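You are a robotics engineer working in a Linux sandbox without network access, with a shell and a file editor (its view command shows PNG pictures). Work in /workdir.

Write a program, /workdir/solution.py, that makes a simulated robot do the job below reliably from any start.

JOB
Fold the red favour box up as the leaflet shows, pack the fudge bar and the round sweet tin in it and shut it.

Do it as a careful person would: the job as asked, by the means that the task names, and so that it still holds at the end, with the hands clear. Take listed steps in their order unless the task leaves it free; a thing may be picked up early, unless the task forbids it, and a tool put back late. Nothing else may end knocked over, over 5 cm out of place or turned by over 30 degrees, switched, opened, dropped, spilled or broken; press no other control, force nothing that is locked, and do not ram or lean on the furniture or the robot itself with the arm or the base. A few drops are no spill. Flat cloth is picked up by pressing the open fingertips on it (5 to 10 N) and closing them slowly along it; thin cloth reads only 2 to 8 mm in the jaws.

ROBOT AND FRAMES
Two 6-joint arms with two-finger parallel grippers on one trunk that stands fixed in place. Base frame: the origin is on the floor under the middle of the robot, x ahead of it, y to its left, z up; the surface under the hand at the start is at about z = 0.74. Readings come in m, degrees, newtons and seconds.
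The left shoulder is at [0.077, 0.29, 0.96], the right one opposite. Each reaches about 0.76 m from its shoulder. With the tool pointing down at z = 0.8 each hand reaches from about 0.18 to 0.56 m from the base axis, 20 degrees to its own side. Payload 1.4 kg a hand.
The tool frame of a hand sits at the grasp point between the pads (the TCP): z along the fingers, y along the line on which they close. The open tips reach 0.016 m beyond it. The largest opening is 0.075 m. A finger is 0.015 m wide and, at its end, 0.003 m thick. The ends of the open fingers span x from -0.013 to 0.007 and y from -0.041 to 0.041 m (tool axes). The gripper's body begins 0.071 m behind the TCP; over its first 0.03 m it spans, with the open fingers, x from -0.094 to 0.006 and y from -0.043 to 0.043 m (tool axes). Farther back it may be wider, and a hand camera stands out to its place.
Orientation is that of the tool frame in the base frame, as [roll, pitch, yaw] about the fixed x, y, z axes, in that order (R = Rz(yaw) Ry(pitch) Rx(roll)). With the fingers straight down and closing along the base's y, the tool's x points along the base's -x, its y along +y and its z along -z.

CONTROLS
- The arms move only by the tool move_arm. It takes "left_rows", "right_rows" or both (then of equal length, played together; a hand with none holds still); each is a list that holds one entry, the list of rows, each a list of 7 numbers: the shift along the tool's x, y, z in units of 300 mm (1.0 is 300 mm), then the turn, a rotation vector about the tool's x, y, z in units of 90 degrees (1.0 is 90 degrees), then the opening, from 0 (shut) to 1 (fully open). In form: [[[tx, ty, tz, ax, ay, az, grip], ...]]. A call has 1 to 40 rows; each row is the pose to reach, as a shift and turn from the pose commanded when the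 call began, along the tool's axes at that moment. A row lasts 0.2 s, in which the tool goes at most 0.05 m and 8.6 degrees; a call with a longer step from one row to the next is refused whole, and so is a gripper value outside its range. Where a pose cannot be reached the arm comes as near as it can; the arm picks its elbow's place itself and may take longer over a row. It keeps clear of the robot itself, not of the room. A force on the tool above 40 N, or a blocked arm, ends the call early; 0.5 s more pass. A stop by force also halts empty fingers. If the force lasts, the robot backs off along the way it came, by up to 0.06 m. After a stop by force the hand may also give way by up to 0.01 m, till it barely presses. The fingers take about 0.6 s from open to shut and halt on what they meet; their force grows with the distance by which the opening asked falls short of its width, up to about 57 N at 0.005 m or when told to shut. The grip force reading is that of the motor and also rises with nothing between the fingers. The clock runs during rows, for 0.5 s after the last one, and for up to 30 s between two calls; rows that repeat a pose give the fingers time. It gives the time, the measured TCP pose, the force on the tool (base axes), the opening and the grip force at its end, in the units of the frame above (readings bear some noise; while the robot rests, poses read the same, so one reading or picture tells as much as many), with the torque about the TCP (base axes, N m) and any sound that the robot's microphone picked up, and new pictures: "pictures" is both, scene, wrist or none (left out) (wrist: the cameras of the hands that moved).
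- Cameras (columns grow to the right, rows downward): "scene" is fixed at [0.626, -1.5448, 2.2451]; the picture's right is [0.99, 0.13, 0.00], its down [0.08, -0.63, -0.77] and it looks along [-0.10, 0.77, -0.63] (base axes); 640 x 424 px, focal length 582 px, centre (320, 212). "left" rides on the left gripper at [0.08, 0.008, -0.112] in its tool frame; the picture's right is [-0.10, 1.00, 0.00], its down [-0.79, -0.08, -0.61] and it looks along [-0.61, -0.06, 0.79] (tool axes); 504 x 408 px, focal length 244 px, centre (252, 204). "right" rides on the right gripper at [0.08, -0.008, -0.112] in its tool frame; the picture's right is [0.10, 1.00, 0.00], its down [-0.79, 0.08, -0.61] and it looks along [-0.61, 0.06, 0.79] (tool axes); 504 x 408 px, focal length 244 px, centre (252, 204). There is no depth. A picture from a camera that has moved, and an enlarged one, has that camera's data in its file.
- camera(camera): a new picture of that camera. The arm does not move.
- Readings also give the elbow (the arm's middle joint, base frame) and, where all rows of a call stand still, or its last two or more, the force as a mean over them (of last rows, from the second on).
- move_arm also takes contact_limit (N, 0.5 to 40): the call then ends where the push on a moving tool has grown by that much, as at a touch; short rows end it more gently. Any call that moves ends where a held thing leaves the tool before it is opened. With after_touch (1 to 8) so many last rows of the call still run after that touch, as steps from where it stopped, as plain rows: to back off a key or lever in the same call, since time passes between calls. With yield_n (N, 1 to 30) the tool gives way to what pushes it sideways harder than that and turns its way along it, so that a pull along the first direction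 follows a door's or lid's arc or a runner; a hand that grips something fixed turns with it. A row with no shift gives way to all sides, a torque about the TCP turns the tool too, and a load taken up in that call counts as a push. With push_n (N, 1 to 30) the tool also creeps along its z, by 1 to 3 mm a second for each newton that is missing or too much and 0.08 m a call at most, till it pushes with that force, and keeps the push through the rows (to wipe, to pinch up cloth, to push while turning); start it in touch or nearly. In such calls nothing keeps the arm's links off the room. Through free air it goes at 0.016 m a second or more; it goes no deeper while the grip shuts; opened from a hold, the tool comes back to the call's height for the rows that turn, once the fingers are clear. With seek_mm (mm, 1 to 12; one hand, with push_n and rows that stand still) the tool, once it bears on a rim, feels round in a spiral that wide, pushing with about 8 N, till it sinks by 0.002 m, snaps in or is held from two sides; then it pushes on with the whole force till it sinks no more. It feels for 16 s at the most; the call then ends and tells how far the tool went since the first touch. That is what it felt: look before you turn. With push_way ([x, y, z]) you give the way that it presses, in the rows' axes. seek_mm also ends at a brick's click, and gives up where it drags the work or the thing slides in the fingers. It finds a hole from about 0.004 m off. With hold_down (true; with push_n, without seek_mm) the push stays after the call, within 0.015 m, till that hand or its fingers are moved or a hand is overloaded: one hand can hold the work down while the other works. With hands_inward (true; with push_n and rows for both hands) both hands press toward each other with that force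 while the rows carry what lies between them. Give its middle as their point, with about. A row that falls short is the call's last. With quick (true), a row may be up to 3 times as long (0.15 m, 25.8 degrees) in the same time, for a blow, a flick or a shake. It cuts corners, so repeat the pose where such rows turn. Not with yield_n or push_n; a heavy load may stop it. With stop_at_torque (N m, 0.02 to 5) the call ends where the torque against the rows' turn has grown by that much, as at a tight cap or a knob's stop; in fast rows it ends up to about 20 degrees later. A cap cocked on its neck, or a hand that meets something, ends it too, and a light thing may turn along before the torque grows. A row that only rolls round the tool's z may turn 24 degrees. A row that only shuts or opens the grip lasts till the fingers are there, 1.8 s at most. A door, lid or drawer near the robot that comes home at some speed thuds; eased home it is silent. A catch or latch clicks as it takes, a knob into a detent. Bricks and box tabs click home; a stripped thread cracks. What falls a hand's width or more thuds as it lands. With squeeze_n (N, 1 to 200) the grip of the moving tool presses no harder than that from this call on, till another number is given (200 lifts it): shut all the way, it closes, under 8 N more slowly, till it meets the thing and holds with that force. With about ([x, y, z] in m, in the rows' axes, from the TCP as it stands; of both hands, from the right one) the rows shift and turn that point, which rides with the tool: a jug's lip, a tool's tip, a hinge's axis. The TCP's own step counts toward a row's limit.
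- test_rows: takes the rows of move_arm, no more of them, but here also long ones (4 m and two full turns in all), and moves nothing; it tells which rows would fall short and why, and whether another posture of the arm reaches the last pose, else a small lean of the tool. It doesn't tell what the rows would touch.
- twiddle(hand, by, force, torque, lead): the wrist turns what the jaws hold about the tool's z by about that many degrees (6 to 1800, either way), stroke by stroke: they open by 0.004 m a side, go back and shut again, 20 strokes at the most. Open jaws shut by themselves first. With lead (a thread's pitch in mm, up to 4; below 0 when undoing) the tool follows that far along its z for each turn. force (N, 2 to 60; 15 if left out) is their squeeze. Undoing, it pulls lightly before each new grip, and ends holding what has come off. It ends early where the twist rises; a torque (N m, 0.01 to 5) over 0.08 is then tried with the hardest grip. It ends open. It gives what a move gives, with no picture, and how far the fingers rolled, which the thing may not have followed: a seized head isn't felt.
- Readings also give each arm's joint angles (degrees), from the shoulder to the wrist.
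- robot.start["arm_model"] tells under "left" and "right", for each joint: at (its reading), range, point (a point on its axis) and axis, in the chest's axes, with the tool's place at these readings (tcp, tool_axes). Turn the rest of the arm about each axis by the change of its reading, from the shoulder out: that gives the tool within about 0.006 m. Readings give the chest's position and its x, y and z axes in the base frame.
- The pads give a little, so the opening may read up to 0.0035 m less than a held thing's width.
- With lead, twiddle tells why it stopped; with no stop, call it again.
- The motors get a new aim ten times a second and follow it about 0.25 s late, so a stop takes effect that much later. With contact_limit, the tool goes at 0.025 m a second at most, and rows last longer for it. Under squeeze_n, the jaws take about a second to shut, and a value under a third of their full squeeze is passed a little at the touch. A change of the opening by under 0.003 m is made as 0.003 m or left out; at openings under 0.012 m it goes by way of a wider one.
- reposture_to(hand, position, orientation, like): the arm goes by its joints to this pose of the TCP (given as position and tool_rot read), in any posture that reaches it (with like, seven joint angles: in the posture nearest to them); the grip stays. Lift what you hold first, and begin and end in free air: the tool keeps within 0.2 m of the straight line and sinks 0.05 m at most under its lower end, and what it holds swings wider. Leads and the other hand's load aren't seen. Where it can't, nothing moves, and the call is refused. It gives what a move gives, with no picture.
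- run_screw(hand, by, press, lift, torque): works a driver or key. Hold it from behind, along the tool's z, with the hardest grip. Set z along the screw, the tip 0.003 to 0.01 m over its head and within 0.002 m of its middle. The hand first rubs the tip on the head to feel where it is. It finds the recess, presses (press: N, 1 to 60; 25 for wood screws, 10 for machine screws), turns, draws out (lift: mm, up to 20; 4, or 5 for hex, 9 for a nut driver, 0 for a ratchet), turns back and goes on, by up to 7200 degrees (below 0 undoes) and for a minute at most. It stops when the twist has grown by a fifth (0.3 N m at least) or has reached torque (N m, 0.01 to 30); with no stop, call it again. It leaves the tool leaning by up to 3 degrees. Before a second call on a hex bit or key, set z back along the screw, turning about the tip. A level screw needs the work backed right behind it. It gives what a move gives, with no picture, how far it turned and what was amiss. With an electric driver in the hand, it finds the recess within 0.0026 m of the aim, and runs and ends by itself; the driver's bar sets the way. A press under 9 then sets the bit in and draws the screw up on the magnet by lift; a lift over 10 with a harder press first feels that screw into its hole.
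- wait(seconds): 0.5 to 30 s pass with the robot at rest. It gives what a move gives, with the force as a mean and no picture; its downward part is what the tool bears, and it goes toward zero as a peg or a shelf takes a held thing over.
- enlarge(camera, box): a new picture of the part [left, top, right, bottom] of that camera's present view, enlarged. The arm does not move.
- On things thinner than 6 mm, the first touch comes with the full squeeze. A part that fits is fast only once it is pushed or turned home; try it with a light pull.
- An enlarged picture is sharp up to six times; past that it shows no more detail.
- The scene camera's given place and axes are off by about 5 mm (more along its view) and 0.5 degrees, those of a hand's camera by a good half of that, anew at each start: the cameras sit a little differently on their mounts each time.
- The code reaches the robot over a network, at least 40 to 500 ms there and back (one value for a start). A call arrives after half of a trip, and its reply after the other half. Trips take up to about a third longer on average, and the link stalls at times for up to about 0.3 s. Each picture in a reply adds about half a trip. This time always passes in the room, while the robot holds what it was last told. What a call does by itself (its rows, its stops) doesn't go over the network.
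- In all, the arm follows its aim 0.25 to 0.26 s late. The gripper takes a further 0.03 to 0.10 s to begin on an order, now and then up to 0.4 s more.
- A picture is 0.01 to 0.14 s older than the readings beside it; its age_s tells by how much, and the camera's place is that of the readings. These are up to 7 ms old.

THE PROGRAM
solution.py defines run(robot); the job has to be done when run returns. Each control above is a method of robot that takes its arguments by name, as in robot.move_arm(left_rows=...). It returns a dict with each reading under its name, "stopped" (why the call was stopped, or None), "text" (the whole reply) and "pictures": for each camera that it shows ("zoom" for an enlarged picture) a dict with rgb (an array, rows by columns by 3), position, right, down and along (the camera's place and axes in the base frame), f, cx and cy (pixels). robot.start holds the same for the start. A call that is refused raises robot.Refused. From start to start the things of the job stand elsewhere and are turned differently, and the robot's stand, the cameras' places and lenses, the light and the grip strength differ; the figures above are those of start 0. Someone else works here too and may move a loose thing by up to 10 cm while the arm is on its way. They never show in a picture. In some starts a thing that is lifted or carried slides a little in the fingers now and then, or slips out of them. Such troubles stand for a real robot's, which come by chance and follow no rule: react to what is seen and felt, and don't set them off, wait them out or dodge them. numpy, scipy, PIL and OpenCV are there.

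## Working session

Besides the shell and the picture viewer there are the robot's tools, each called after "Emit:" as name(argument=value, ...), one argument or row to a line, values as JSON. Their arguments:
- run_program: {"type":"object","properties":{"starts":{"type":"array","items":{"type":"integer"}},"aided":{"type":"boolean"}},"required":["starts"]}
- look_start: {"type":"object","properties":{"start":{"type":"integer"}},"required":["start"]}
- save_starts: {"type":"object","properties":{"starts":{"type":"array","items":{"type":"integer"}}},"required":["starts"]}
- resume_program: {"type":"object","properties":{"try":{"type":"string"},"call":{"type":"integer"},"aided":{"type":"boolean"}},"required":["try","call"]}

Start 0 reads:
clock: 0.0
left_position: [0.3069, 0.1372, 0.9869]
left_tool_rot: [179.9, 0.7, 179.3]
left_ft_force: [-1.0, -0.2, -0.5]
left_torque: [0.03, 0.02, 0.01]
left_gripper_width: 0.075
left_grip_force: 0.0
left_joint angles: [29.5, 13.0, 0.0, 88.3, 78.1, 90.5, 28.9]
left_elbow: [0.1288, 0.261, 1.2169]
right_position: [0.3081, -0.128, 0.9526]
right_tool_rot: [179.5, 0.0, -179.5]
right_ft_force: [-0.5, -0.6, -0.8]
right_torque: [-0.05, -0.01, 0.0]
right_gripper_width: 0.075
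right_grip_force: 0.1
right_joint angles: [30.3, 14.7, 0.0, 94.2, 70.9, 89.5, 29.8]
right_elbow: [0.1349, -0.256, 1.2151]
chest position: [0.0, 0.0001, 0.9599]
chest axes: [[1.0, 0.0, 0.0], [0.0, 1.0, 0.0], [0.0, 0.0, 1.0]]
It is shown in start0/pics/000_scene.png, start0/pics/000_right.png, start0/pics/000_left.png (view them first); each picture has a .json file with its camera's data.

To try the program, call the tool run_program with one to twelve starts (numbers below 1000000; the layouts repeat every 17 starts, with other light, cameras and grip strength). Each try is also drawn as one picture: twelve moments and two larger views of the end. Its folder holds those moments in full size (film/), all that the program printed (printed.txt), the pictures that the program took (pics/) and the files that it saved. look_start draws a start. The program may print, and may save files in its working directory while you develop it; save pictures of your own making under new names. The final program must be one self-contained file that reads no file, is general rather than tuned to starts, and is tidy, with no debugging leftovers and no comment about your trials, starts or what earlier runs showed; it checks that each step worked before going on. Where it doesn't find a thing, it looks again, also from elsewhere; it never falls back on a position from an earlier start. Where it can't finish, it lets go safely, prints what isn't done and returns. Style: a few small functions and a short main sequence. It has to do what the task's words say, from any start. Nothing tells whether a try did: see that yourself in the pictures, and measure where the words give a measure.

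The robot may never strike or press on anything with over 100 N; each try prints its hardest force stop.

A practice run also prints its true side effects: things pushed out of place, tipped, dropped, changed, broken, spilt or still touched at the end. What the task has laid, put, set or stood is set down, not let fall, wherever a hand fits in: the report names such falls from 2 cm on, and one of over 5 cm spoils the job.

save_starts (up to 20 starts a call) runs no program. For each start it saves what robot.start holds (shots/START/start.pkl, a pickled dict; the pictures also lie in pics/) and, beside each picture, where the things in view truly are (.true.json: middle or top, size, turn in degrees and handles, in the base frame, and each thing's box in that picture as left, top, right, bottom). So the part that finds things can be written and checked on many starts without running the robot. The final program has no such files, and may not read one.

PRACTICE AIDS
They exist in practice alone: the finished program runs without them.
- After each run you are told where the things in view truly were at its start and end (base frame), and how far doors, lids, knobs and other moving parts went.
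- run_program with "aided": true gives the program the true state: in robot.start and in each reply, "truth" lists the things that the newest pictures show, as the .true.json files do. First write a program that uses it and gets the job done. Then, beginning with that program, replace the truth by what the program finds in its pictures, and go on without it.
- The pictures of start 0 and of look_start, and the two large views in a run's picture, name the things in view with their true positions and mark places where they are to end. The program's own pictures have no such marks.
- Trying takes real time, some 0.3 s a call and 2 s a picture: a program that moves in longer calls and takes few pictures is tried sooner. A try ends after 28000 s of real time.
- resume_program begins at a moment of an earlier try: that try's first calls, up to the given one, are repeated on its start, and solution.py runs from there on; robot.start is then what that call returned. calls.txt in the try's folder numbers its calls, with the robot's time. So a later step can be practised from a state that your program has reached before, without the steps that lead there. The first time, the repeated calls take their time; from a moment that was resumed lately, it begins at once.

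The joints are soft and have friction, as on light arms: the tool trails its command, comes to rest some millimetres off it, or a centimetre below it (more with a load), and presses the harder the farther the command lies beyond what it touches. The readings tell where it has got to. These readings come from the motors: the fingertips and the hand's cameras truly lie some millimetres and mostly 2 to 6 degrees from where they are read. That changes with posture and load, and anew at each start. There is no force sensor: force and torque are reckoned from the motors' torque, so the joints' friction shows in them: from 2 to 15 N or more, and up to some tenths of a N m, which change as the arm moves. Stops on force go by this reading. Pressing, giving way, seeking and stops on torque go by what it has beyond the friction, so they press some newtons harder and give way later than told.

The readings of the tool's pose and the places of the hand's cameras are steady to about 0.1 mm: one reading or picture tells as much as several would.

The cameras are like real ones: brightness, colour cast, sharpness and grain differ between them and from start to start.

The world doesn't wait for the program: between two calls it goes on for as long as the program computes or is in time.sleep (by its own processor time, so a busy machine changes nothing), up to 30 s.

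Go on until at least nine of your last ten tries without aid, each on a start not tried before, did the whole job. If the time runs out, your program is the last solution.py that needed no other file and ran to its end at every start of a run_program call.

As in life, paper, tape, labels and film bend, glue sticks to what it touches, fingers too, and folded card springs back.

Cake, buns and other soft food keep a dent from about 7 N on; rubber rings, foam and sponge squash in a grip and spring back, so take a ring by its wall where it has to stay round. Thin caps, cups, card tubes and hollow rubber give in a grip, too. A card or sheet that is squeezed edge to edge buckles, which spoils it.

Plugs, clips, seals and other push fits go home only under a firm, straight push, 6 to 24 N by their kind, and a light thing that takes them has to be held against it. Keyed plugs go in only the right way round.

```bash
cd /workdir; ls -laR . | head -50; cat start0/pics/*.json; nproc; free -g
```

```text
.:
total 16
drwxr-xr-x  4 agent agent 4096 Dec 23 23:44 .
drwxr-xr-x 22 root  root  4096 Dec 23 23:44 ..
drwxr-xr-x  2 agent agent 4096 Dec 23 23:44 pics
drwxr-xr-x  3 agent agent 4096 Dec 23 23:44 start0

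./pics:
total 8
drwxr-xr-x 2 agent agent 4096 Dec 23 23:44 .
drwxr-xr-x 4 agent agent 4096 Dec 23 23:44 ..

./start0:
total 12
drwxr-xr-x 3 agent agent 4096 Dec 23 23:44 .
drwxr-xr-x 4 agent agent 4096 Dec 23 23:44 ..
drwxr-xr-x 2 agent agent 4096 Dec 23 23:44 pics

./start0/pics:
total 1084
drwxr-xr-x 2 agent agent   4096 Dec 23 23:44 .
drwxr-xr-x 3 agent agent   4096 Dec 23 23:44 ..
-rw-r--r-- 1 agent agent    198 Jan  1  1970 000_left.json
-rw-r--r-- 1 agent agent 343973 Jan  1  1970 000_left.png
-rw-r--r-- 1 agent agent    199 Jan  1  1970 000_right.json
-rw-r--r-- 1 agent agent 297170 Jan  1  1970 000_right.png
-rw-r--r-- 1 agent agent    196 Jan  1  1970 000_scene.json
-rw-r--r-- 1 agent agent 443504 Jan  1  1970 000_scene.png
{"position": [0.2256, 0.1451, 1.0982], "right": [0.1082, 0.9941, 0.0045], "down": [0.7789, -0.0876, 0.621], "along": [0.6177, -0.0637, -0.7837], "f": 243.6, "cx": 252.0, "cy": 204.0, "age_s": 0.083}{"position": [0.2274, -0.1387, 1.0643], "right": [-0.1076, 0.9942, 0.0101], "down": [0.7866, 0.0789, 0.6124], "along": [0.6079, 0.0739, -0.7906], "f": 243.6, "cx": 252.0, "cy": 204.0, "age_s": 0.093}{"position": [0.626, -1.5448, 2.2451], "right": [0.992, 0.1261, 0.0], "down": [0.0799, -0.6282, -0.7739], "along": [-0.0976, 0.7677, -0.6333], "f": 582.5, "cx": 320.0, "cy": 212.0, "age_s": 0.094}2
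               total        used        free      shared  buff/cache   available
Mem:               3           0           3           0           0           3
Swap:              0           0           0
```

View /workdir/start0/pics/000_scene.png

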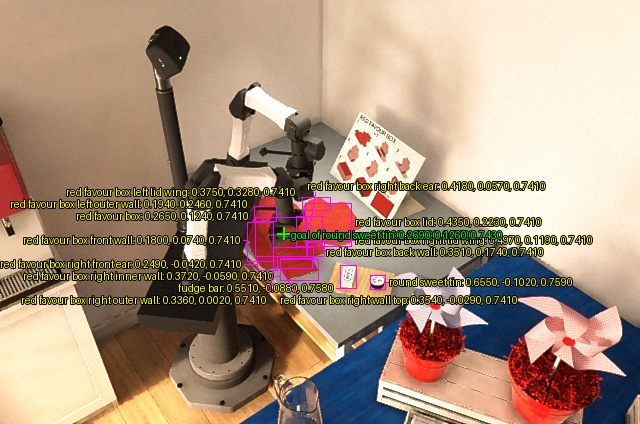

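View /workdir/start0/pics/000_right.png

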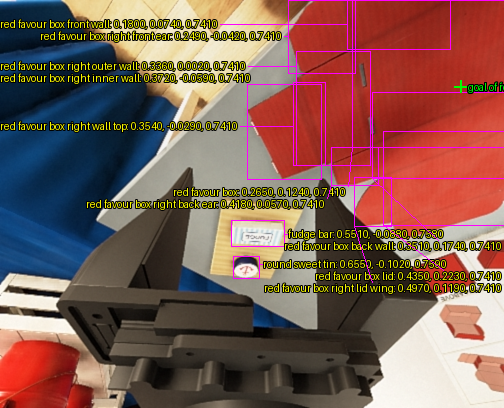

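View /workdir/start0/pics/000_left.png

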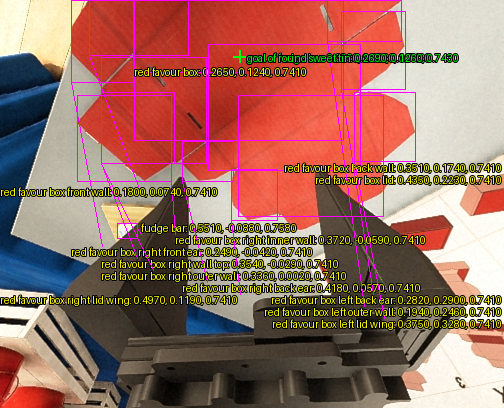

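Emit:
save_starts(
  starts=[0,1,2,3,4,5,6,7,8,9,10,11,12,13,14,15,16],
)

```text
shots/0: start.pkl, pics/000_scene.true.json, pics/000_right.true.json, pics/000_left.true.json
shots/1: start.pkl, pics/000_scene.true.json, pics/000_right.true.json, pics/000_left.true.json
shots/2: start.pkl, pics/000_scene.true.json, pics/000_right.true.json, pics/000_left.true.json
shots/3: start.pkl, pics/000_scene.true.json, pics/000_right.true.json, pics/000_left.true.json
shots/4: start.pkl, pics/000_scene.true.json, pics/000_right.true.json, pics/000_left.true.json
shots/5: start.pkl, pics/000_scene.true.json, pics/000_right.true.json, pics/000_left.true.json
shots/6: start.pkl, pics/000_scene.true.json, pics/000_right.true.json, pics/000_left.true.json
shots/7: start.pkl, pics/000_scene.true.json, pics/000_right.true.json, pics/000_left.true.json
shots/8: start.pkl, pics/000_scene.true.json, pics/000_right.true.json, pics/000_left.true.json
shots/9: start.pkl, pics/000_scene.true.json, pics/000_right.true.json, pics/000_left.true.json
shots/10: start.pkl, pics/000_scene.true.json, pics/000_right.true.json, pics/000_left.true.json
shots/11: start.pkl, pics/000_scene.true.json, pics/000_right.true.json, pics/000_left.true.json
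shots/12: start.pkl, pics/000_scene.true.json, pics/000_right.true.json, pics/000_left.true.json
shots/13: start.pkl, pics/000_scene.true.json, pics/000_right.true.json, pics/000_left.true.json
shots/14: start.pkl, pics/000_scene.true.json, pics/000_right.true.json, pics/000_left.true.json
shots/15: start.pkl, pics/000_scene.true.json, pics/000_right.true.json, pics/000_left.true.json
shots/16: start.pkl, pics/000_scene.true.json, pics/000_right.true.json, pics/000_left.true.json
```

```bash
cd /workdir; ls shots/0 shots/0/pics; cat shots/0/pics/000_scene.true.json; echo; cat shots/0/pics/000_left.true.json; python3 -c "
import pickle
d=pickle.load(open('shots/0/start.pkl','rb'))
for k,v in d.items():
    if k=='pictures':
        for c,p in v.items(): print(c,{a:(b if a!='rgb' else b.shape) for a,b in p.items()})
    else: print(k,':',v)
"; python3 -V; pip list 2>/dev/null
```

```text
shots/0:
pics
start.pkl

shots/0/pics:
000_left.json
000_left.png
000_left.true.json
000_right.json
000_right.png
000_right.true.json
000_scene.json
000_scene.png
000_scene.true.json
{"time_s": 0.0, "things": [{"name": "red favour box", "centre": [0.265, 0.124, 0.741], "size": [0.216, 0.133, 0.003], "yaw": -60.0, "tilt": 0, "foot_top_z": [0.74, 0.743], "box": [255, 217, 306, 256]}, {"name": "fudge bar", "centre": [0.551, -0.088, 0.758], "size": [0.09, 0.044, 0.019], "yaw": -94.0, "tilt": 0, "foot_top_z": [0.749, 0.768], "box": [340, 265, 356, 288]}, {"name": "red favour box inside", "top": [0.269, 0.126, 0.743], "size": [0.172, 0.106], "yaw": -60.0}, {"name": "round sweet tin", "centre": [0.655, -0.102, 0.759], "size": [0.054, 0.054, 0.02], "yaw": -98.0, "tilt": 0, "foot_top_z": [0.749, 0.769], "box": [370, 275, 385, 289]}, {"name": "red favour box right inner wall", "centre": [0.372, -0.059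, 0.741], "handles": [[0.384, -0.08, 0.741]], "moves": "turns", "axis": [-0.86, -0.5, 0.0], "pivot": [0.356, -0.032, 0.741], "now": 0.0, "shut_open": [90.0, 0.0], "box": [280, 259, 318, 280]}, {"name": "red favour box right front ear", "centre": [0.249, -0.042, 0.741], "handles": [[0.265, -0.061, 0.741]], "moves": "turns", "axis": [-0.86, -0.5, 0.0], "pivot": [0.232, -0.017, 0.741], "now": -0.0, "shut_open": [90.0, 0.0], "box": [257, 256, 277, 270]}, {"name": "red favour box right wall top", "centre": [0.354, -0.029, 0.741], "moves": "turns", "axis": [-0.86, -0.5, 0.0], "pivot": [0.353, -0.026, 0.741], "now": 0.0, "shut_open": [90.0, 0.0], "box": [280, 258, 312, 268]}, {"name": "red favour box right outer wall", "centre": [0.336, 0.002, 0.741], "moves": "turns", "axis": [-0.86, -0.5, 0.0], "pivot": [0.32, 0.03, 0.741], "now": 0.0, "shut_open": [90.0, 0.0], "box": [273, 247, 313, 268]}, {"name": "red favour box back wall", "centre": [0.351, 0.174, 0.741], "moves": "turns", "axis": [0.5, -0.86, 0.0], "pivot": [0.323, 0.157, 0.741], "now": -0.0, "shut_open": [90.0, 0.0], "box": [296, 216, 322, 246]}, {"name": "red favour box right back ear", "centre": [0.418, 0.057, 0.741], "handles": [[0.427, 0.033, 0.741]], "moves": "turns", "axis": [-0.86, -0.5, 0.0], "pivot": [0.404, 0.083, 0.741], "now": 0.0, "shut_open": [90.0, 0.0], "box": [307, 242, 324, 256]}, {"name": "red favour box front wall", "centre": [0.18, 0.074, 0.741], "moves": "turns", "axis": [-0.5, 0.86, 0.0], "pivot": [0.208, 0.09, 0.741], "now": 0.0, "shut_open": [90.0, 0.0], "box": [247, 222, 273, 261]}, {"name": "red favour box left back ear", "centre": [0.282, 0.29, 0.741], "handles": [[0.266, 0.309, 0.741]], "moves": "turns", "axis": [0.86, 0.5, 0.0], "pivot": [0.299, 0.265, 0.741], "now": 0.0, "shut_open": [90.0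, 0.0]}, {"name": "red favour box lid", "centre": [0.435, 0.223, 0.741], "moves": "turns", "axis": [0.5, -0.86, 0.0], "pivot": [0.379, 0.19, 0.741], "now": 0.0, "shut_open": [90.0, 0.0], "box": [305, 203, 351, 241]}, {"name": "red favour box left outer wall", "centre": [0.194, 0.246, 0.741], "moves": "turns", "axis": [0.86, 0.5, 0.0], "pivot": [0.211, 0.217, 0.741], "now": 0.0, "shut_open": [90.0, 0.0], "box": [254, 206, 276, 221]}, {"name": "red favour box right lid wing", "centre": [0.497, 0.119, 0.741], "handles": [[0.522, 0.105, 0.741]], "moves": "turns", "axis": [-0.86, -0.5, 0.0], "pivot": [0.483, 0.138, 0.741], "now": 0.0, "shut_open": [90.0, 0.0], "box": [322, 232, 351, 246]}, {"name": "red favour box left lid wing", "centre": [0.375, 0.328, 0.741], "handles": [[0.375, 0.356, 0.741]], "moves": "turns", "axis": [0.86, 0.5, 0.0], "pivot": [0.385, 0.306, 0.741], "now": 0.0, "shut_open": [90.0, 0.0], "box": [302, 197, 330, 210]}]}
{"time_s": 0.0, "things": [{"name": "red favour box", "centre": [0.265, 0.124, 0.741], "size": [0.216, 0.133, 0.003], "yaw": -60.0, "tilt": 0, "foot_top_z": [0.74, 0.743], "box": [134, 0, 343, 140]}, {"name": "fudge bar", "centre": [0.551, -0.088, 0.758], "size": [0.09, 0.044, 0.019], "yaw": -94.0, "tilt": 0, "foot_top_z": [0.749, 0.768], "box": [117, 223, 137, 238]}, {"name": "red favour box inside", "top": [0.269, 0.126, 0.743], "size": [0.172, 0.106], "yaw": -60.0}, {"name": "round sweet tin", "centre": [0.655, -0.102, 0.759], "size": [0.054, 0.054, 0.02], "yaw": -98.0, "tilt": 0, "foot_top_z": [0.749, 0.769]}, {"name": "red favour box right inner wall", "centre": [0.372, -0.059, 0.741], "handles": [[0.384, -0.08, 0.741]], "moves": "turns", "axis": [-0.86, -0.5, 0.0], "pivot": [0.356, -0.032, 0.741], "now": 0.0, "shut_open": [90.0, 0.0],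 "box": [77, 95, 171, 181]}, {"name": "red favour box right front ear", "centre": [0.249, -0.042, 0.741], "handles": [[0.265, -0.061, 0.741]], "moves": "turns", "axis": [-0.86, -0.5, 0.0], "pivot": [0.232, -0.017, 0.741], "now": -0.0, "shut_open": [90.0, 0.0], "box": [71, 0, 133, 82]}, {"name": "red favour box right wall top", "centre": [0.354, -0.029, 0.741], "moves": "turns", "axis": [-0.86, -0.5, 0.0], "pivot": [0.353, -0.026, 0.741], "now": 0.0, "shut_open": [90.0, 0.0], "box": [101, 92, 174, 163]}, {"name": "red favour box right outer wall", "centre": [0.336, 0.002, 0.741], "moves": "turns", "axis": [-0.86, -0.5, 0.0], "pivot": [0.32, 0.03, 0.741], "now": 0.0, "shut_open": [90.0, 0.0], "box": [101, 57, 206, 163]}, {"name": "red favour box back wall", "centre": [0.351, 0.174, 0.741], "moves": "turns", "axis": [0.5, -0.86, 0.0], "pivot": [0.323, 0.157, 0.741], "now": -0.0, "shut_open": [90.0, 0.0], "box": [208, 44, 360, 170]}, {"name": "red favour box right back ear", "centre": [0.418, 0.057, 0.741], "handles": [[0.427, 0.033, 0.741]], "moves": "turns", "axis": [-0.86, -0.5, 0.0], "pivot": [0.404, 0.083, 0.741], "now": 0.0, "shut_open": [90.0, 0.0], "box": [182, 141, 233, 181]}, {"name": "red favour box front wall", "centre": [0.18, 0.074, 0.741], "moves": "turns", "axis": [-0.5, 0.86, 0.0], "pivot": [0.208, 0.09, 0.741], "now": 0.0, "shut_open": [90.0, 0.0], "box": [89, 0, 188, 55]}, {"name": "red favour box left back ear", "centre": [0.282, 0.29, 0.741], "handles": [[0.266, 0.309, 0.741]], "moves": "turns", "axis": [0.86, 0.5, 0.0], "pivot": [0.299, 0.265, 0.741], "now": 0.0, "shut_open": [90.0, 0.0], "box": [341, 11, 405, 89]}, {"name": "red favour box lid", "centre": [0.435, 0.223, 0.741], "moves": "turns", "axis": [0.5, -0.86, 0.0], "pivot": [0.379, 0.19, 0.741],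 "now": 0.0, "shut_open": [90.0, 0.0], "box": [238, 95, 383, 216]}, {"name": "red favour box left outer wall", "centre": [0.194, 0.246, 0.741], "moves": "turns", "axis": [0.86, 0.5, 0.0], "pivot": [0.211, 0.217, 0.741], "now": 0.0, "shut_open": [90.0, 0.0], "box": [327, 0, 401, 41]}, {"name": "red favour box right lid wing", "centre": [0.497, 0.119, 0.741], "handles": [[0.522, 0.105, 0.741]], "moves": "turns", "axis": [-0.86, -0.5, 0.0], "pivot": [0.483, 0.138, 0.741], "now": 0.0, "shut_open": [90.0, 0.0], "box": [231, 169, 277, 220]}, {"name": "red favour box left lid wing", "centre": [0.375, 0.328, 0.741], "handles": [[0.375, 0.356, 0.741]], "moves": "turns", "axis": [0.86, 0.5, 0.0], "pivot": [0.385, 0.306, 0.741], "now": 0.0, "shut_open": [90.0, 0.0], "box": [354, 92, 415, 161]}]}stopped : None
text : clock: 0.0
left_position: [0.3069, 0.1372, 0.9869]
left_tool_rot: [179.9, 0.7, 179.3]
left_ft_force: [-1.0, -0.2, -0.5]
left_torque: [0.03, 0.02, 0.01]
left_gripper_width: 0.075
left_grip_force: 0.0
left_joint angles: [29.5, 13.0, 0.0, 88.3, 78.1, 90.5, 28.9]
left_elbow: [0.1288, 0.261, 1.2169]
right_position: [0.3081, -0.128, 0.9526]
right_tool_rot: [179.5, 0.0, -179.5]
right_ft_force: [-0.5, -0.6, -0.8]
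right_torque: [-0.05, -0.01, 0.0]
right_gripper_width: 0.075
right_grip_force: 0.1
right_joint angles: [30.3, 14.7, 0.0, 94.2, 70.9, 89.5, 29.8]
right_elbow: [0.1349, -0.256, 1.2151]
chest position: [0.0, 0.0001, 0.9599]
chest axes: [[1.0, 0.0, 0.0], [0.0, 1.0, 0.0], [0.0, 0.0, 1.0]]
clock : 0.0
left_position : [0.3069, 0.1372, 0.9869]
left_tool_rot : [179.9, 0.7, 179.3]
left_ft_force : [-1.0, -0.2, -0.5]
left_torque : [0.03, 0.02, 0.01]
left_gripper_width : 0.075
left_grip_force : 0.0
left_joint angles : [29.5, 13.0, 0.0, 88.3, 78.1, 90.5, 28.9]
left_elbow : [0.1288, 0.261, 1.2169]
right_position : [0.3081, -0.128, 0.9526]
right_tool_rot : [179.5, 0.0, -179.5]
right_ft_force : [-0.5, -0.6, -0.8]
right_torque : [-0.05, -0.01, 0.0]
right_gripper_width : 0.075
right_grip_force : 0.1
right_joint angles : [30.3, 14.7, 0.0, 94.2, 70.9, 89.5, 29.8]
right_elbow : [0.1349, -0.256, 1.2151]
chest position : [0.0, 0.0001, 0.9599]
chest axes : [[1.0, 0.0, 0.0], [0.0, 1.0, 0.0], [0.0, 0.0, 1.0]]
scene {'position': array([ 0.626 , -1.5448,  2.2451]), 'right': array([0.992 , 0.1261, 0.    ]), 'down': array([ 0.0799, -0.6282, -0.7739]), 'along': array([-0.0976,  0.7677, -0.6333]), 'f': 582.5, 'cx': 320.0, 'cy': 212.0, 'age_s': 0.094, 'rgb': (424, 640, 3)}
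right {'position': array([ 0.2274, -0.1387,  1.0643]), 'right': array([-0.1076,  0.9942,  0.0101]), 'down': array([0.7866, 0.0789, 0.6124]), 'along': array([ 0.6079,  0.0739, -0.7906]), 'f': 243.6, 'cx': 252.0, 'cy': 204.0, 'age_s': 0.093, 'rgb': (408, 504, 3)}
left {'position': array([0.2256, 0.1451, 1.0982]), 'right': array([0.1082, 0.9941, 0.0045]), 'down': array([ 0.7789, -0.0876,  0.621 ]), 'along': array([ 0.6177, -0.0637, -0.7837]), 'f': 243.6, 'cx': 252.0, 'cy': 204.0, 'age_s': 0.083, 'rgb': (408, 504, 3)}
arm_model : {'left': {'at': [29.52, 13.05, 0.0, 88.32, 78.11, 90.46, 28.85], 'range': [[-148.0, 173.0], [-88.0, 118.0], [0.0, 0.0], [2.0, 175.0], [-88.0, 88.0], [2.0, 178.0], [-118.0, 118.0]], 'point': [[0.06, 0.3, -0.0409], [0.0774, 0.2901, 0.0], [0.0774, 0.2901, 0.0], [0.1293, 0.2608, 0.2572], [0.3486, 0.1366, 0.2677], [0.3835, 0.1168, 0.1941], [0.3496, 0.1363, 0.1584]], 'axis': [[0.0, 0.0, -1.0], [0.4928, 0.8702, 0.0], [0.0, 0.0, 0.0], [0.4928, 0.8702, 0.0], [0.4928, 0.8702, 0.0], [0.8701, -0.4928, 0.0092], [-0.0119, -0.0024, 0.9999]], 'slides': [False, False, False, False, False, False, False], 'tcp': [0.3071, 0.1372, 0.0269], 'tool_axes': [[-0.9999, 0.0117, -0.0119], [0.0117, 0.9999, 0.0025], [0.0119, 0.0024, -0.9999]]}, 'right': {'at': [30.3, 14.69, 0.0, 94.15, 70.9, 89.52, 29.77], 'range': [[-148.0, 173.0], [-88.0, 118.0], [0.0, 0.0], [2.0, 175.0], [-88.0, 88.0], [2.0, 178.0], [-118.0, 118.0]], 'point': [[0.06, -0.3, -0.0409], [0.0773, -0.2899, 0.0], [0.0773, -0.2899, 0.0], [0.1351, -0.2561, 0.2554], [0.352, -0.1294, 0.233], [0.3864, -0.1093, 0.1592], [0.3523, -0.1289, 0.1237]], 'axis': [[0.0, 0.0, 1.0], [-0.5045, 0.8634, 0.0], [0.0, 0.0, 0.0], [-0.5045, 0.8634, 0.0], [-0.5045, 0.8634, 0.0], [-0.8634, -0.5045, -0.0045], [-0.0004, 0.0095, -1.0]], 'slides':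 [False, False, False, False, False, False, False], 'tcp': [0.3082, -0.128, -0.0073], 'tool_axes': [[-1.0, -0.0092, 0.0003], [-0.0092, 0.9999, 0.0095], [-0.0004, 0.0095, -1.0]]}}
Python 3.13.15
```

```bash
cd /workdir; python3 -c "
import json
for s in range(17):
    t=json.load(open(f'shots/{s}/pics/000_scene.true.json'))['things']
    print('--',s)
    for x in t:
        if 'moves' not in x: print('  ',x['name'],x.get('centre',x.get('top')),x['size'],x['yaw'])
    names=set()
    for c in ['scene','left','right']:
        names|={x['name'].split('box ')[-1] for x in json.load(open(f'shots/{s}/pics/000_{c}.true.json'))['things'] if 'moves' in x}
    print('  ',len(names), sorted(names) if s<3 else '')
"
python3 -c "
import numpy, scipy, cv2, PIL; print(numpy.__version__, scipy.__version__, cv2.__version__)
import importlib
for m in ['matplotlib','mujoco','torch','sklearn','skimage','numba']:
    try: importlib.import_module(m); print(m,'ok')
    except Exception as e: print(m,'no')
"; which gcc g++
python3 -c "
from PIL import Image
for k in range(2):
    W=Image.new('RGB',(640*3,424*3))
    for i in range(9):
        s=k*9+i
        if s<17: W.paste(Image.open(f'/workdir/shots/{s}/pics/000_scene.png'),(640*(i%3),424*(i//3)))
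    W.save(f'/workdir/pics/m{k}.png')
"
```

```text
-- 0
   red favour box [0.265, 0.124, 0.741] [0.216, 0.133, 0.003] -60.0
   fudge bar [0.551, -0.088, 0.758] [0.09, 0.044, 0.019] -94.0
   red favour box inside [0.269, 0.126, 0.743] [0.172, 0.106] -60.0
   round sweet tin [0.655, -0.102, 0.759] [0.054, 0.054, 0.02] -98.0
   12 ['back wall', 'front wall', 'left back ear', 'left lid wing', 'left outer wall', 'lid', 'right back ear', 'right front ear', 'right inner wall', 'right lid wing', 'right outer wall', 'right wall top']
-- 1
   red favour box [0.318, 0.222, 0.741] [0.216, 0.133, 0.003] -29.0
   fudge bar [0.715, -0.003, 0.758] [0.09, 0.044, 0.019] 43.0
   red favour box inside [0.32, 0.226, 0.743] [0.172, 0.106] -29.0
   round sweet tin [0.649, 0.078, 0.759] [0.054, 0.054, 0.02] 39.0
   12 ['back wall', 'front wall', 'left back ear', 'left front ear', 'left inner wall', 'left outer wall', 'left wall top', 'lid', 'right back ear', 'right front ear', 'right outer wall', 'right wall top']
-- 2
   red favour box [0.269, 0.249, 0.741] [0.216, 0.133, 0.003] -28.0
   fudge bar [0.633, 0.028, 0.758] [0.09, 0.044, 0.019] 137.0
   red favour box inside [0.271, 0.252, 0.743] [0.172, 0.106] -28.0
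   round sweet tin [0.556, -0.043, 0.759] [0.054, 0.054, 0.02] 133.0
   12 ['back wall', 'front wall', 'left back ear', 'left lid wing', 'left outer wall', 'left wall top', 'lid', 'right back ear', 'right lid wing', 'right outer wall', 'right wall top', 'tuck flap']
-- 3
   red favour box [0.285, -0.061, 0.741] [0.216, 0.133, 0.003] -72.0
   fudge bar [0.325, -0.537, 0.758] [0.09, 0.044, 0.019] -53.0
   red favour box inside [0.289, -0.059, 0.743] [0.172, 0.106] -72.0
   round sweet tin [0.414, -0.48, 0.759] [0.054, 0.054, 0.02] -57.0
   sweets parts board [0.367, -0.51, 0.744] [0.14, 0.22, 0.009] -57.0
   11 
-- 4
   red favour box [0.262, 0.148, 0.741] [0.216, 0.133, 0.003] -34.0
   fudge bar [0.612, -0.092, 0.758] [0.09, 0.044, 0.019] -109.0
   red favour box inside [0.265, 0.151, 0.743] [0.172, 0.106] -34.0
   round sweet tin [0.708, -0.133, 0.759] [0.054, 0.054, 0.02] -113.0
   12 
-- 5
   red favour box [0.261, 0.248, 0.741] [0.216, 0.133, 0.003] -32.0
   fudge bar [0.459, -0.063, 0.758] [0.09, 0.044, 0.019] -174.0
   red favour box inside [0.263, 0.252, 0.743] [0.172, 0.106] -32.0
   round sweet tin [0.463, -0.168, 0.759] [0.054, 0.054, 0.02] -178.0
   water jug [0.425, -0.665, 0.865] [0.175, 0.119, 0.21] 135.0
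   11 
-- 6
   red favour box [0.387, 0.187, 0.741] [0.216, 0.133, 0.003] -58.0
   fudge bar [0.384, -0.223, 0.758] [0.09, 0.044, 0.019] -86.0
   red favour box inside [0.39, 0.189, 0.743] [0.172, 0.106] -58.0
   round sweet tin [0.489, -0.223, 0.759] [0.054, 0.054, 0.02] -90.0
   shredded paper tuft [0.328, -0.666, 0.983] [0.083, 0.083, 0.053] -60.0
   shredded paper tuft [0.249, -0.711, 0.983] [0.083, 0.083, 0.053] -60.0
   floral foam block [0.312, -0.728, 0.912] [0.132, 0.132, 0.09] -60.0
   small tin pail [0.312, -0.728, 0.925] [0.17, 0.162, 0.126] -60.0
   shredded paper tuft [0.374, -0.745, 0.983] [0.083, 0.083, 0.053] -60.0
   shredded paper tuft [0.295, -0.79, 0.983] [0.083, 0.083, 0.053] -60.0
   6 
-- 7
   red favour box [0.28, 0.199, 0.741] [0.216, 0.133, 0.003] -78.0
   fudge bar [0.629, -0.1, 0.758] [0.09, 0.044, 0.019] 38.0
   red favour box inside [0.284, 0.2, 0.743] [0.172, 0.106] -78.0
   round sweet tin [0.571, -0.013, 0.759] [0.054, 0.054, 0.02] 34.0
   12 
-- 8
   red favour box [0.314, 0.193, 0.741] [0.216, 0.133, 0.003] -7.0
   fudge bar [0.491, -0.024, 0.758] [0.09, 0.044, 0.019] -115.0
   red favour box inside [0.314, 0.197, 0.743] [0.172, 0.106] -7.0
   round sweet tin [0.583, -0.074, 0.759] [0.054, 0.054, 0.02] -119.0
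   water jug [0.46, -0.629, 0.865] [0.175, 0.119, 0.21] 135.0
   11 
-- 9
   red favour box [0.395, 0.23, 0.741] [0.216, 0.133, 0.003] -80.0
   fudge bar [0.452, -0.164, 0.758] [0.09, 0.044, 0.019] -131.0
   red favour box inside [0.399, 0.23, 0.743] [0.172, 0.106] -80.0
   round sweet tin [0.526, -0.239, 0.759] [0.054, 0.054, 0.02] -135.0
   shredded paper tuft [0.378, -0.616, 0.983] [0.083, 0.083, 0.053] -60.0
   shredded paper tuft [0.299, -0.661, 0.983] [0.083, 0.083, 0.053] -60.0
   small tin pail [0.362, -0.678, 0.925] [0.17, 0.162, 0.126] -60.0
   9 
-- 10
   red favour box [0.265, 0.15, 0.741] [0.216, 0.133, 0.003] -37.0
   fudge bar [0.592, -0.046, 0.758] [0.09, 0.044, 0.019] -151.0
   red favour box inside [0.267, 0.153, 0.743] [0.172, 0.106] -37.0
   round sweet tin [0.637, -0.141, 0.759] [0.054, 0.054, 0.02] -155.0
   12 
-- 11
   red favour box [0.367, 0.196, 0.741] [0.216, 0.133, 0.003] -89.0
   fudge bar [0.439, -0.191, 0.758] [0.09, 0.044, 0.019] 132.0
   red favour box inside [0.371, 0.196, 0.743] [0.172, 0.106] -89.0
   round sweet tin [0.356, -0.255, 0.759] [0.054, 0.054, 0.02] 128.0
   sweets parts board [0.4, -0.221, 0.744] [0.14, 0.22, 0.009] 128.0
   11 
-- 12
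   red favour box [0.444, 0.228, 0.741] [0.216, 0.133, 0.003] -76.0
   fudge bar [0.495, -0.188, 0.758] [0.09, 0.044, 0.019] 148.0
   red favour box inside [0.447, 0.229, 0.743] [0.172, 0.106] -76.0
   round sweet tin [0.434, -0.274, 0.759] [0.054, 0.054, 0.02] 144.0
   shredded paper tuft [0.378, -0.616, 0.983] [0.083, 0.083, 0.053] -60.0
   small tin pail [0.362, -0.678, 0.925] [0.17, 0.162, 0.126] -60.0
   shredded paper tuft [0.424, -0.695, 0.983] [0.083, 0.083, 0.053] -60.0
   water jug [-0.02, -0.57, 0.865] [0.175, 0.119, 0.21] 90.0
   sweets parts board [0.466, -0.229, 0.744] [0.14, 0.22, 0.009] 144.0
   7 
-- 13
   red favour box [0.354, 0.257, 0.741] [0.216, 0.133, 0.003] -62.0
   fudge bar [0.577, -0.054, 0.758] [0.09, 0.044, 0.019] -26.0
   red favour box inside [0.358, 0.259, 0.743] [0.172, 0.106] -62.0
   round sweet tin [0.629, 0.037, 0.759] [0.054, 0.054, 0.02] -30.0
   12 
-- 14
   red favour box [0.358, 0.186, 0.741] [0.216, 0.133, 0.003] -72.0
   fudge bar [0.646, -0.065, 0.758] [0.09, 0.044, 0.019] -151.0
   red favour box inside [0.362, 0.187, 0.743] [0.172, 0.106] -72.0
   round sweet tin [0.691, -0.16, 0.759] [0.054, 0.054, 0.02] -155.0
   12 
-- 15
   red favour box [0.346, 0.249, 0.741] [0.216, 0.133, 0.003] -38.0
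   fudge bar [0.623, -0.015, 0.758] [0.09, 0.044, 0.019] -164.0
   red favour box inside [0.348, 0.252, 0.743] [0.172, 0.106] -38.0
   round sweet tin [0.645, -0.118, 0.759] [0.054, 0.054, 0.02] -168.0
   water jug [0.531, -0.629, 0.865] [0.175, 0.119, 0.21] 135.0
   11 
-- 16
   red favour box [0.415, 0.213, 0.741] [0.216, 0.133, 0.003] -58.0
   fudge bar [0.499, -0.256, 0.758] [0.09, 0.044, 0.019] -5.0
   red favour box inside [0.419, 0.215, 0.743] [0.172, 0.106] -58.0
   round sweet tin [0.515, -0.152, 0.759] [0.054, 0.054, 0.02] -9.0
   shredded paper tuft [0.378, -0.616, 0.983] [0.083, 0.083, 0.053] -60.0
   shredded paper tuft [0.299, -0.661, 0.983] [0.083, 0.083, 0.053] -60.0
   small tin pail [0.362, -0.678, 0.925] [0.17, 0.162, 0.126] -60.0
   shredded paper tuft [0.424, -0.695, 0.983] [0.083, 0.083, 0.053] -60.0
   shredded paper tuft [0.345, -0.741, 0.983] [0.083, 0.083, 0.053] -60.0
   7 
2.3.5 1.16.1 4.12.0
matplotlib no
mujoco ok
torch no
sklearn no
skimage no
numba nowhich: no gcc in (/usr/local/sbin:/usr/local/bin:/usr/sbin:/usr/bin:/sbin:/bin)
which: no g++ in (/usr/local/sbin:/usr/local/bin:/usr/sbin:/usr/bin:/sbin:/bin)
```

View /workdir/pics/m0.png

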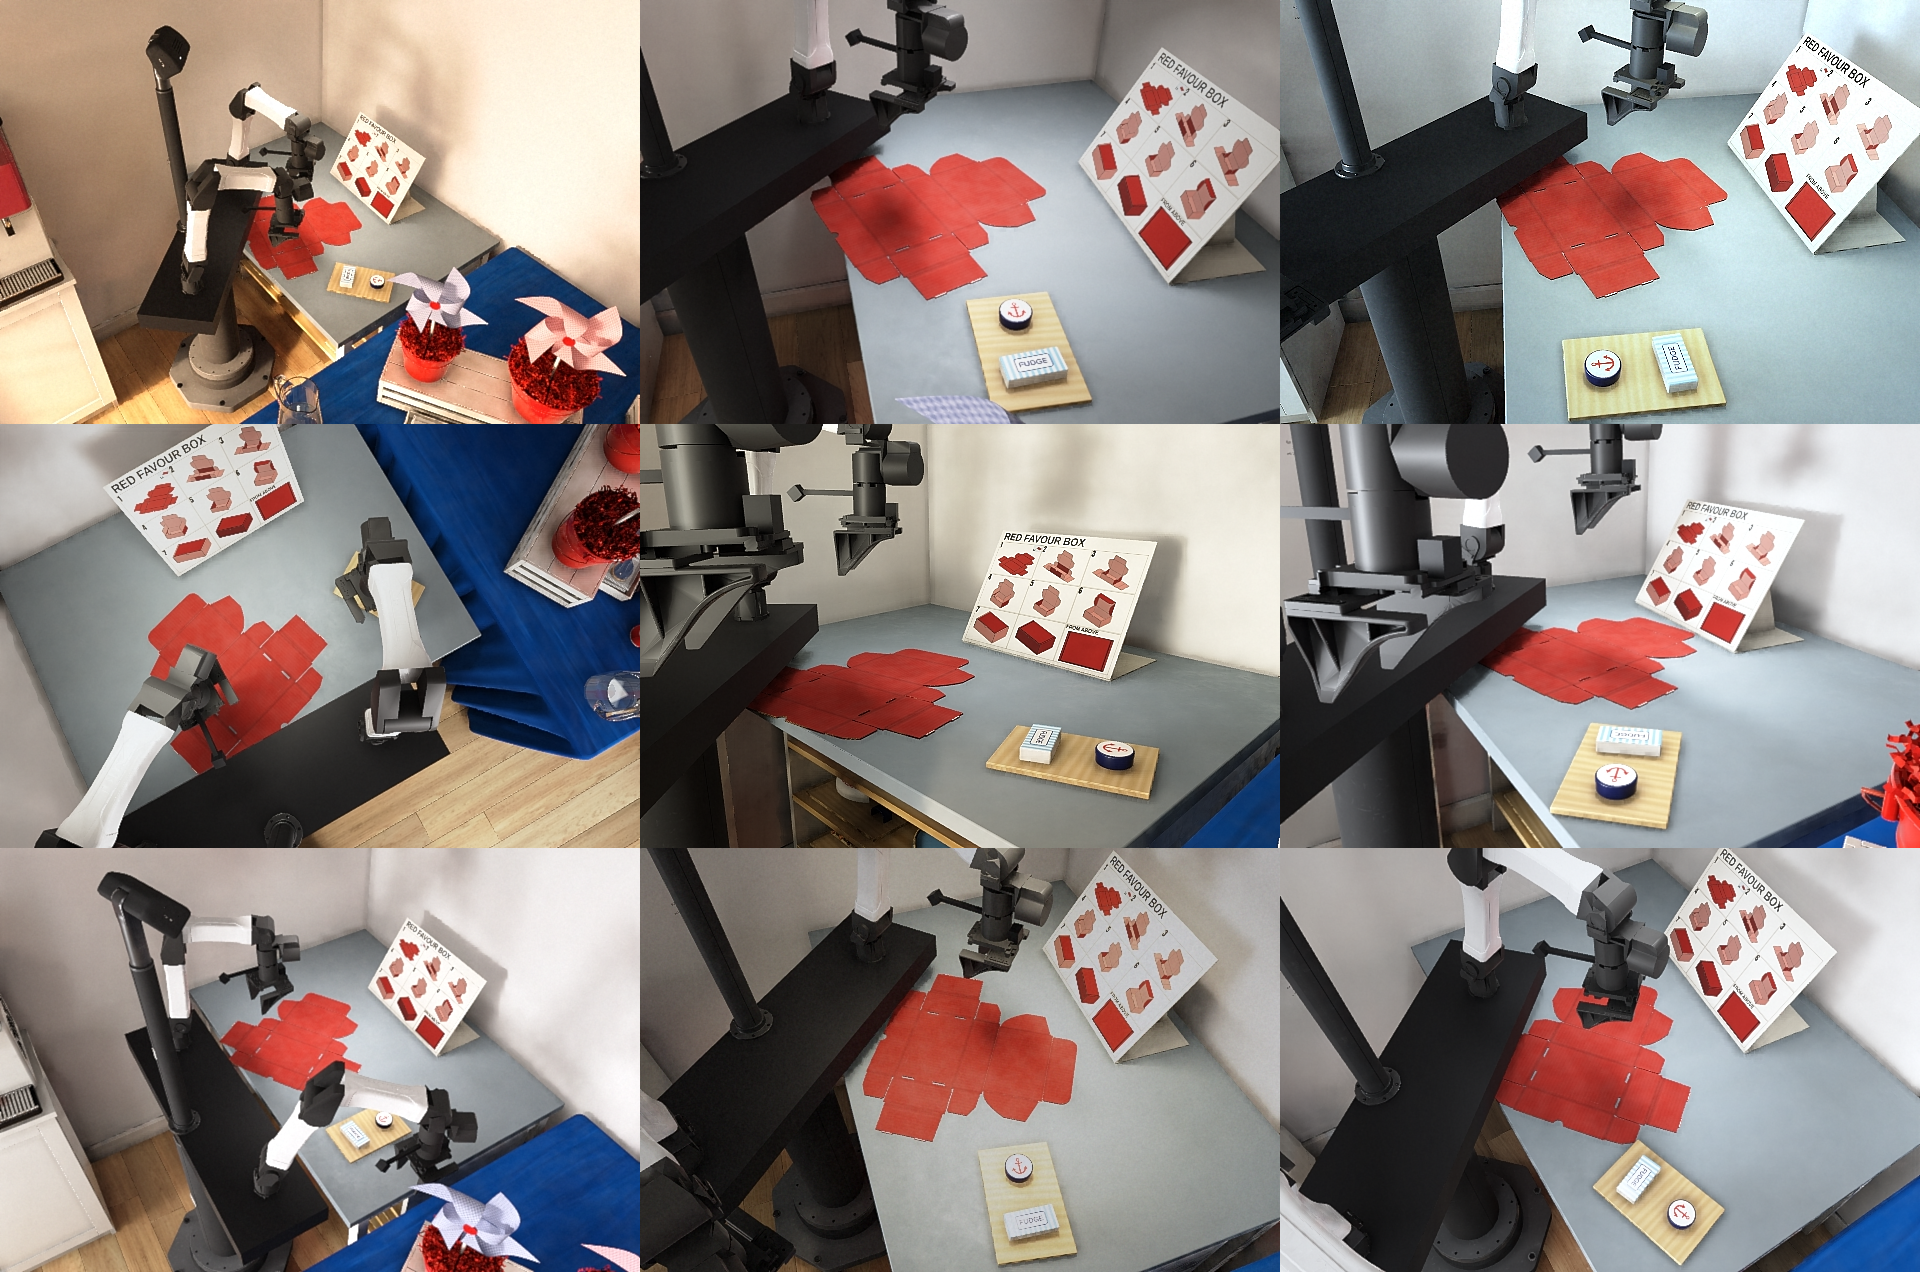

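View /workdir/pics/m1.png

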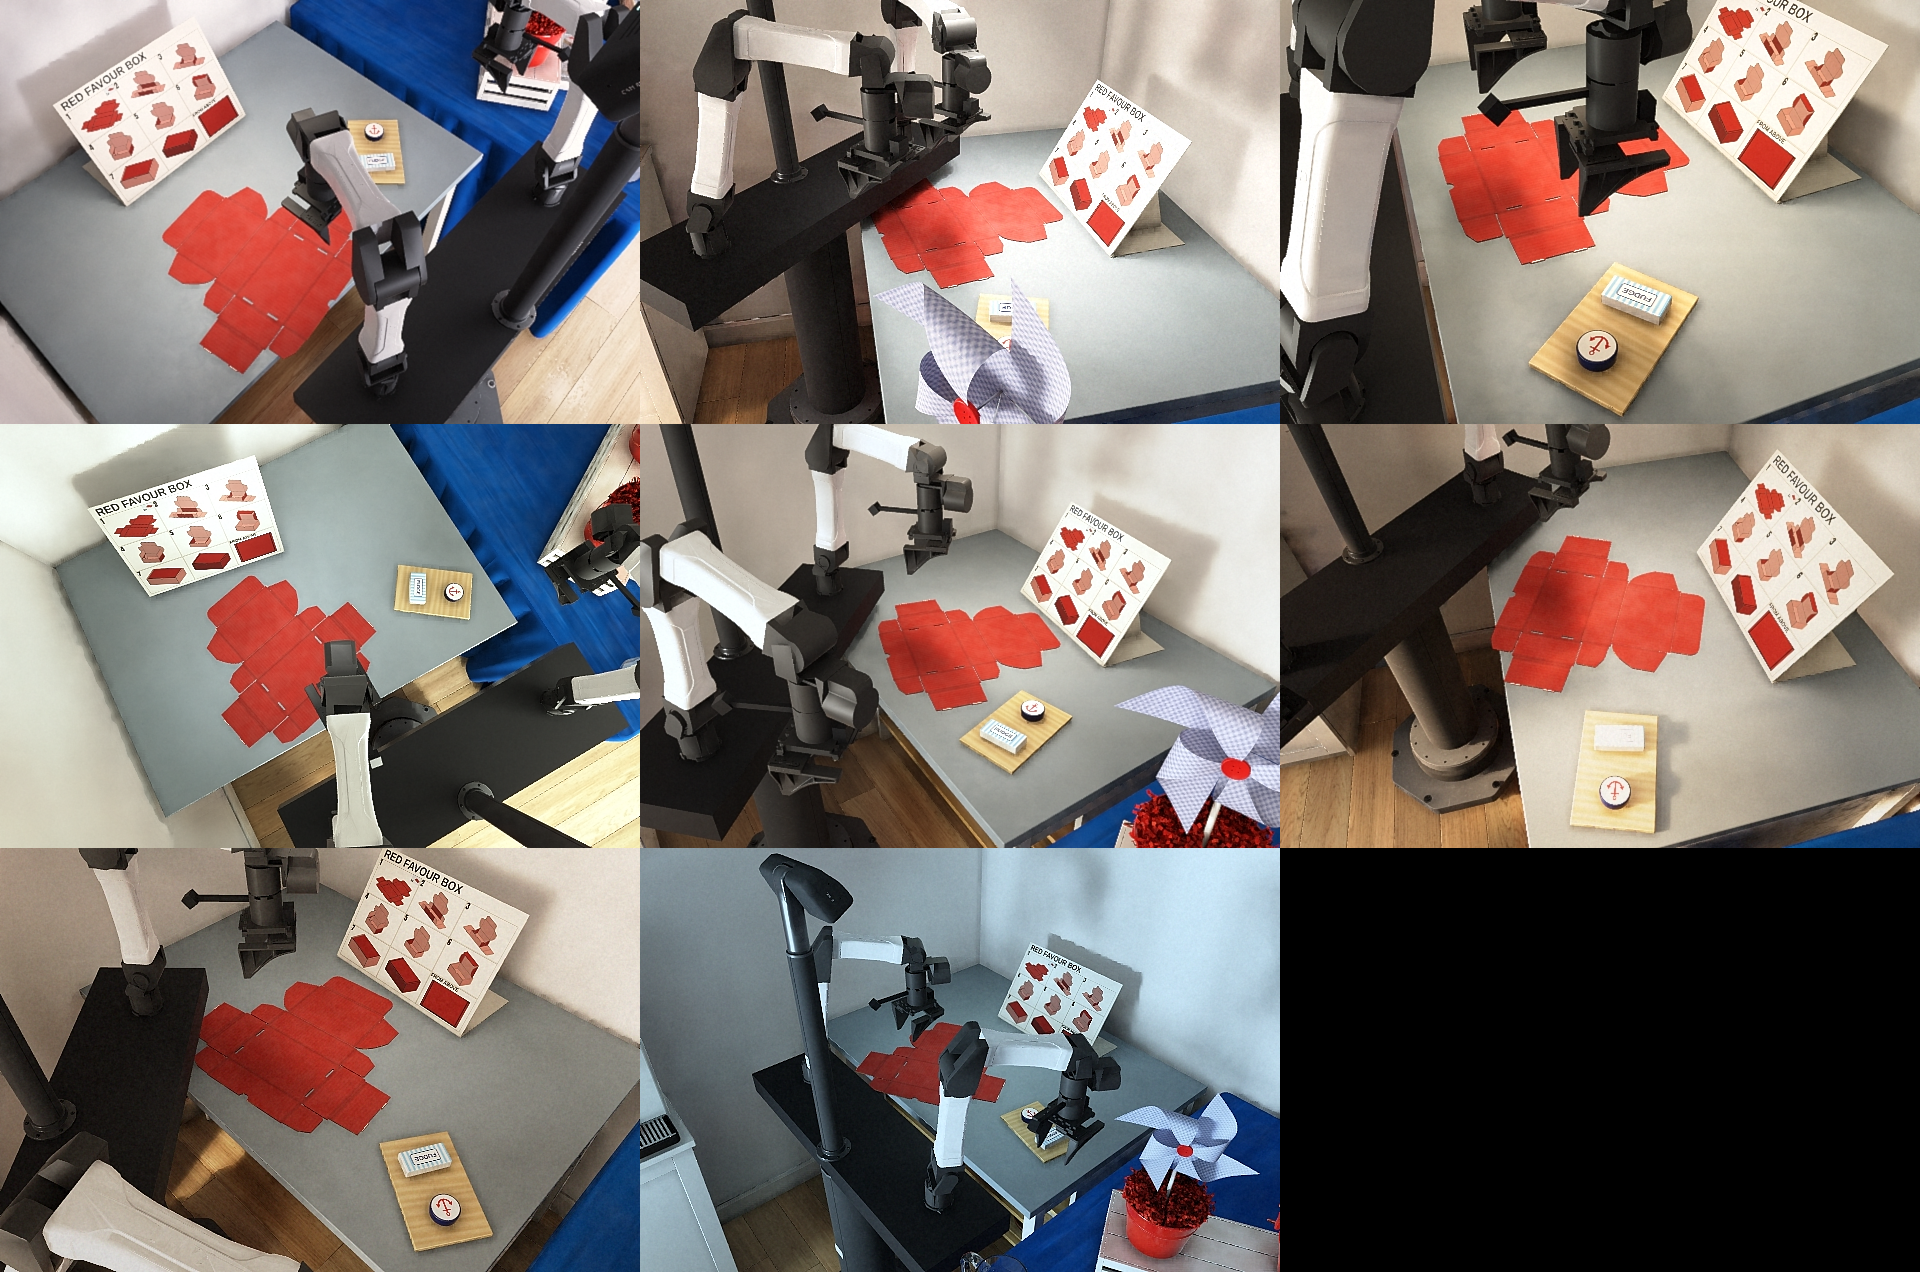

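```bash
cd /workdir; cat > solution.py <<'E'
import numpy as np, json
from PIL import Image
def run(robot):
    print(json.dumps(robot.start.get('truth')))
    for i,b in enumerate([[320,100,520,260],[340,115,430,175],[420,115,510,175],[325,150,415,230],[400,160,500,255],[90,210,350,330],[340,280,530,380],[0,0,200,240]]):
        r=robot.enlarge(camera='scene',box=b)
        print(r.keys(), r['text'])
        Image.fromarray(r['pictures']['zoom']['rgb']).save(f'z{i}.png')
E
python3 -c "
import pickle
for s in range(17):
    d=pickle.load(open(f'shots/{s}/start.pkl','rb'))
    p=d['pictures']['scene']
    print(s,d['left_position'],d['left_tool_rot'],d['right_position'],d['right_tool_rot'],d['chest position'],p['position'],p['f'],d['pictures']['left']['f'])
"
```

```text
0 [0.3069, 0.1372, 0.9869] [179.9, 0.7, 179.3] [0.3081, -0.128, 0.9526] [179.5, 0.0, -179.5] [0.0, 0.0001, 0.9599] [ 0.626  -1.5448  2.2451] 582.5 243.6
1 [0.3108, 0.2441, 0.9524] [-179.5, 0.3, 179.5] [0.2995, -0.3933, 0.9509] [-179.6, -0.7, 179.5] [-0.0001, -0.0, 0.96] [ 0.8918 -0.5403  1.4241] 582.5 243.6
2 [0.3233, 0.3359, 0.9526] [179.6, 0.4, 179.5] [0.3023, -0.3826, 0.948] [-179.7, -0.7, 179.5] [0.0001, 0.0001, 0.9599] [ 0.8801 -0.4855  1.436 ] 582.5 243.6
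3 [0.2743, -0.0078, 0.9527] [180.0, 0.6, 179.4] [0.2915, -0.4312, 0.9527] [-179.5, 0.1, 179.5] [-0.0001, -0.0001, 0.9599] [ 0.2029 -0.2291  1.827 ] 394.8 243.6
4 [0.2896, 0.1655, 0.9861] [-179.5, 0.1, 179.5] [0.2747, -0.4378, 1.0121] [-179.7, -0.4, 179.6] [-0.0001, 0.0001, 0.9598] [ 0.4971 -0.8751  1.1323] 582.5 243.6
5 [0.3086, 0.2464, 1.0143] [-179.5, 0.3, 179.6] [0.298, -0.3971, 0.9886] [-179.7, -0.7, 179.3] [-0.0, 0.0, 0.96] [ 0.5995 -0.7737  1.1727] 582.5 243.6
6 [0.2851, 0.1747, 1.0215] [-179.5, 0.2, 179.4] [0.34, -0.5088, 0.9527] [-179.4, 0.2, 179.4] [-0.0002, 0.0002, 0.9599] [-0.2353 -1.047   2.1589] 582.5 243.6
7 [0.3344, 0.2855, 0.9523] [179.9, 0.4, 179.7] [0.2925, -0.413, 0.9513] [-179.6, -0.7, 179.4] [-0.0002, -0.0, 0.96] [ 0.6658 -0.4601  1.6369] 504.3 243.6
8 [0.3403, 0.2031, 0.9789] [180.0, 0.5, 179.5] [0.2906, -0.4094, 0.9524] [-179.8, -0.6, 179.4] [0.0, -0.0001, 0.9599] [ 0.5075 -0.4246  1.7226] 514.1 243.6
9 [0.2842, 0.1755, 1.0232] [-179.5, 0.1, 179.4] [0.2788, -0.4333, 0.9863] [-179.5, -0.3, 179.4] [0.0001, -0.0002, 0.96] [-0.0849  0.6184  1.9531] 572.4 243.6
10 [0.3029, 0.1404, 0.9789] [-179.4, 0.1, 179.5] [0.3131, -0.1168, 0.994] [179.6, 0.1, -179.4] [0.0, 0.0001, 0.9601] [ 0.9754 -0.8271  1.5015] 582.5 243.6
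11 [0.3084, 0.1306, 0.9801] [-179.7, 0.3, 179.5] [0.363, -0.1572, 0.9529] [179.5, 0.4, -179.5] [0.0001, 0.0, 0.96] [ 0.1938 -0.7022  1.3683] 582.5 243.6
12 [0.2867, 0.1717, 1.0047] [-179.6, 0.1, 179.5] [0.2743, -0.4412, 0.9531] [-180.0, -0.7, 179.6] [0.0001, 0.0, 0.9598] [0.3118 0.2251 1.8817] 404.0 243.6
13 [0.3108, 0.2457, 0.9909] [-179.9, 0.4, 179.6] [0.3006, -0.391, 0.9495] [-179.7, -0.6, 179.5] [0.0002, -0.0001, 0.96] [ 0.6812 -0.9549  1.6062] 582.5 243.6
14 [0.3279, 0.2219, 0.9792] [-179.8, 0.4, 179.5] [0.2783, -0.4305, 0.9928] [-179.8, -0.6, 179.6] [0.0, -0.0, 0.9601] [ 0.8552 -0.4672  1.565 ] 496.4 243.6
15 [0.2909, 0.2672, 1.0089] [-179.5, 0.3, 179.5] [0.3763, -0.4474, 0.9494] [-179.4, 0.3, 179.6] [0.0001, -0.0, 0.9601] [ 0.4232 -0.583   1.6442] 547.8 243.6
16 [0.2968, 0.1573, 0.9952] [179.7, 0.4, 179.4] [0.276, -0.4417, 0.9918] [-179.8, -0.6, 179.4] [-0.0, 0.0001, 0.96] [-0.4732 -1.0247  1.9128] 582.5 243.6
```

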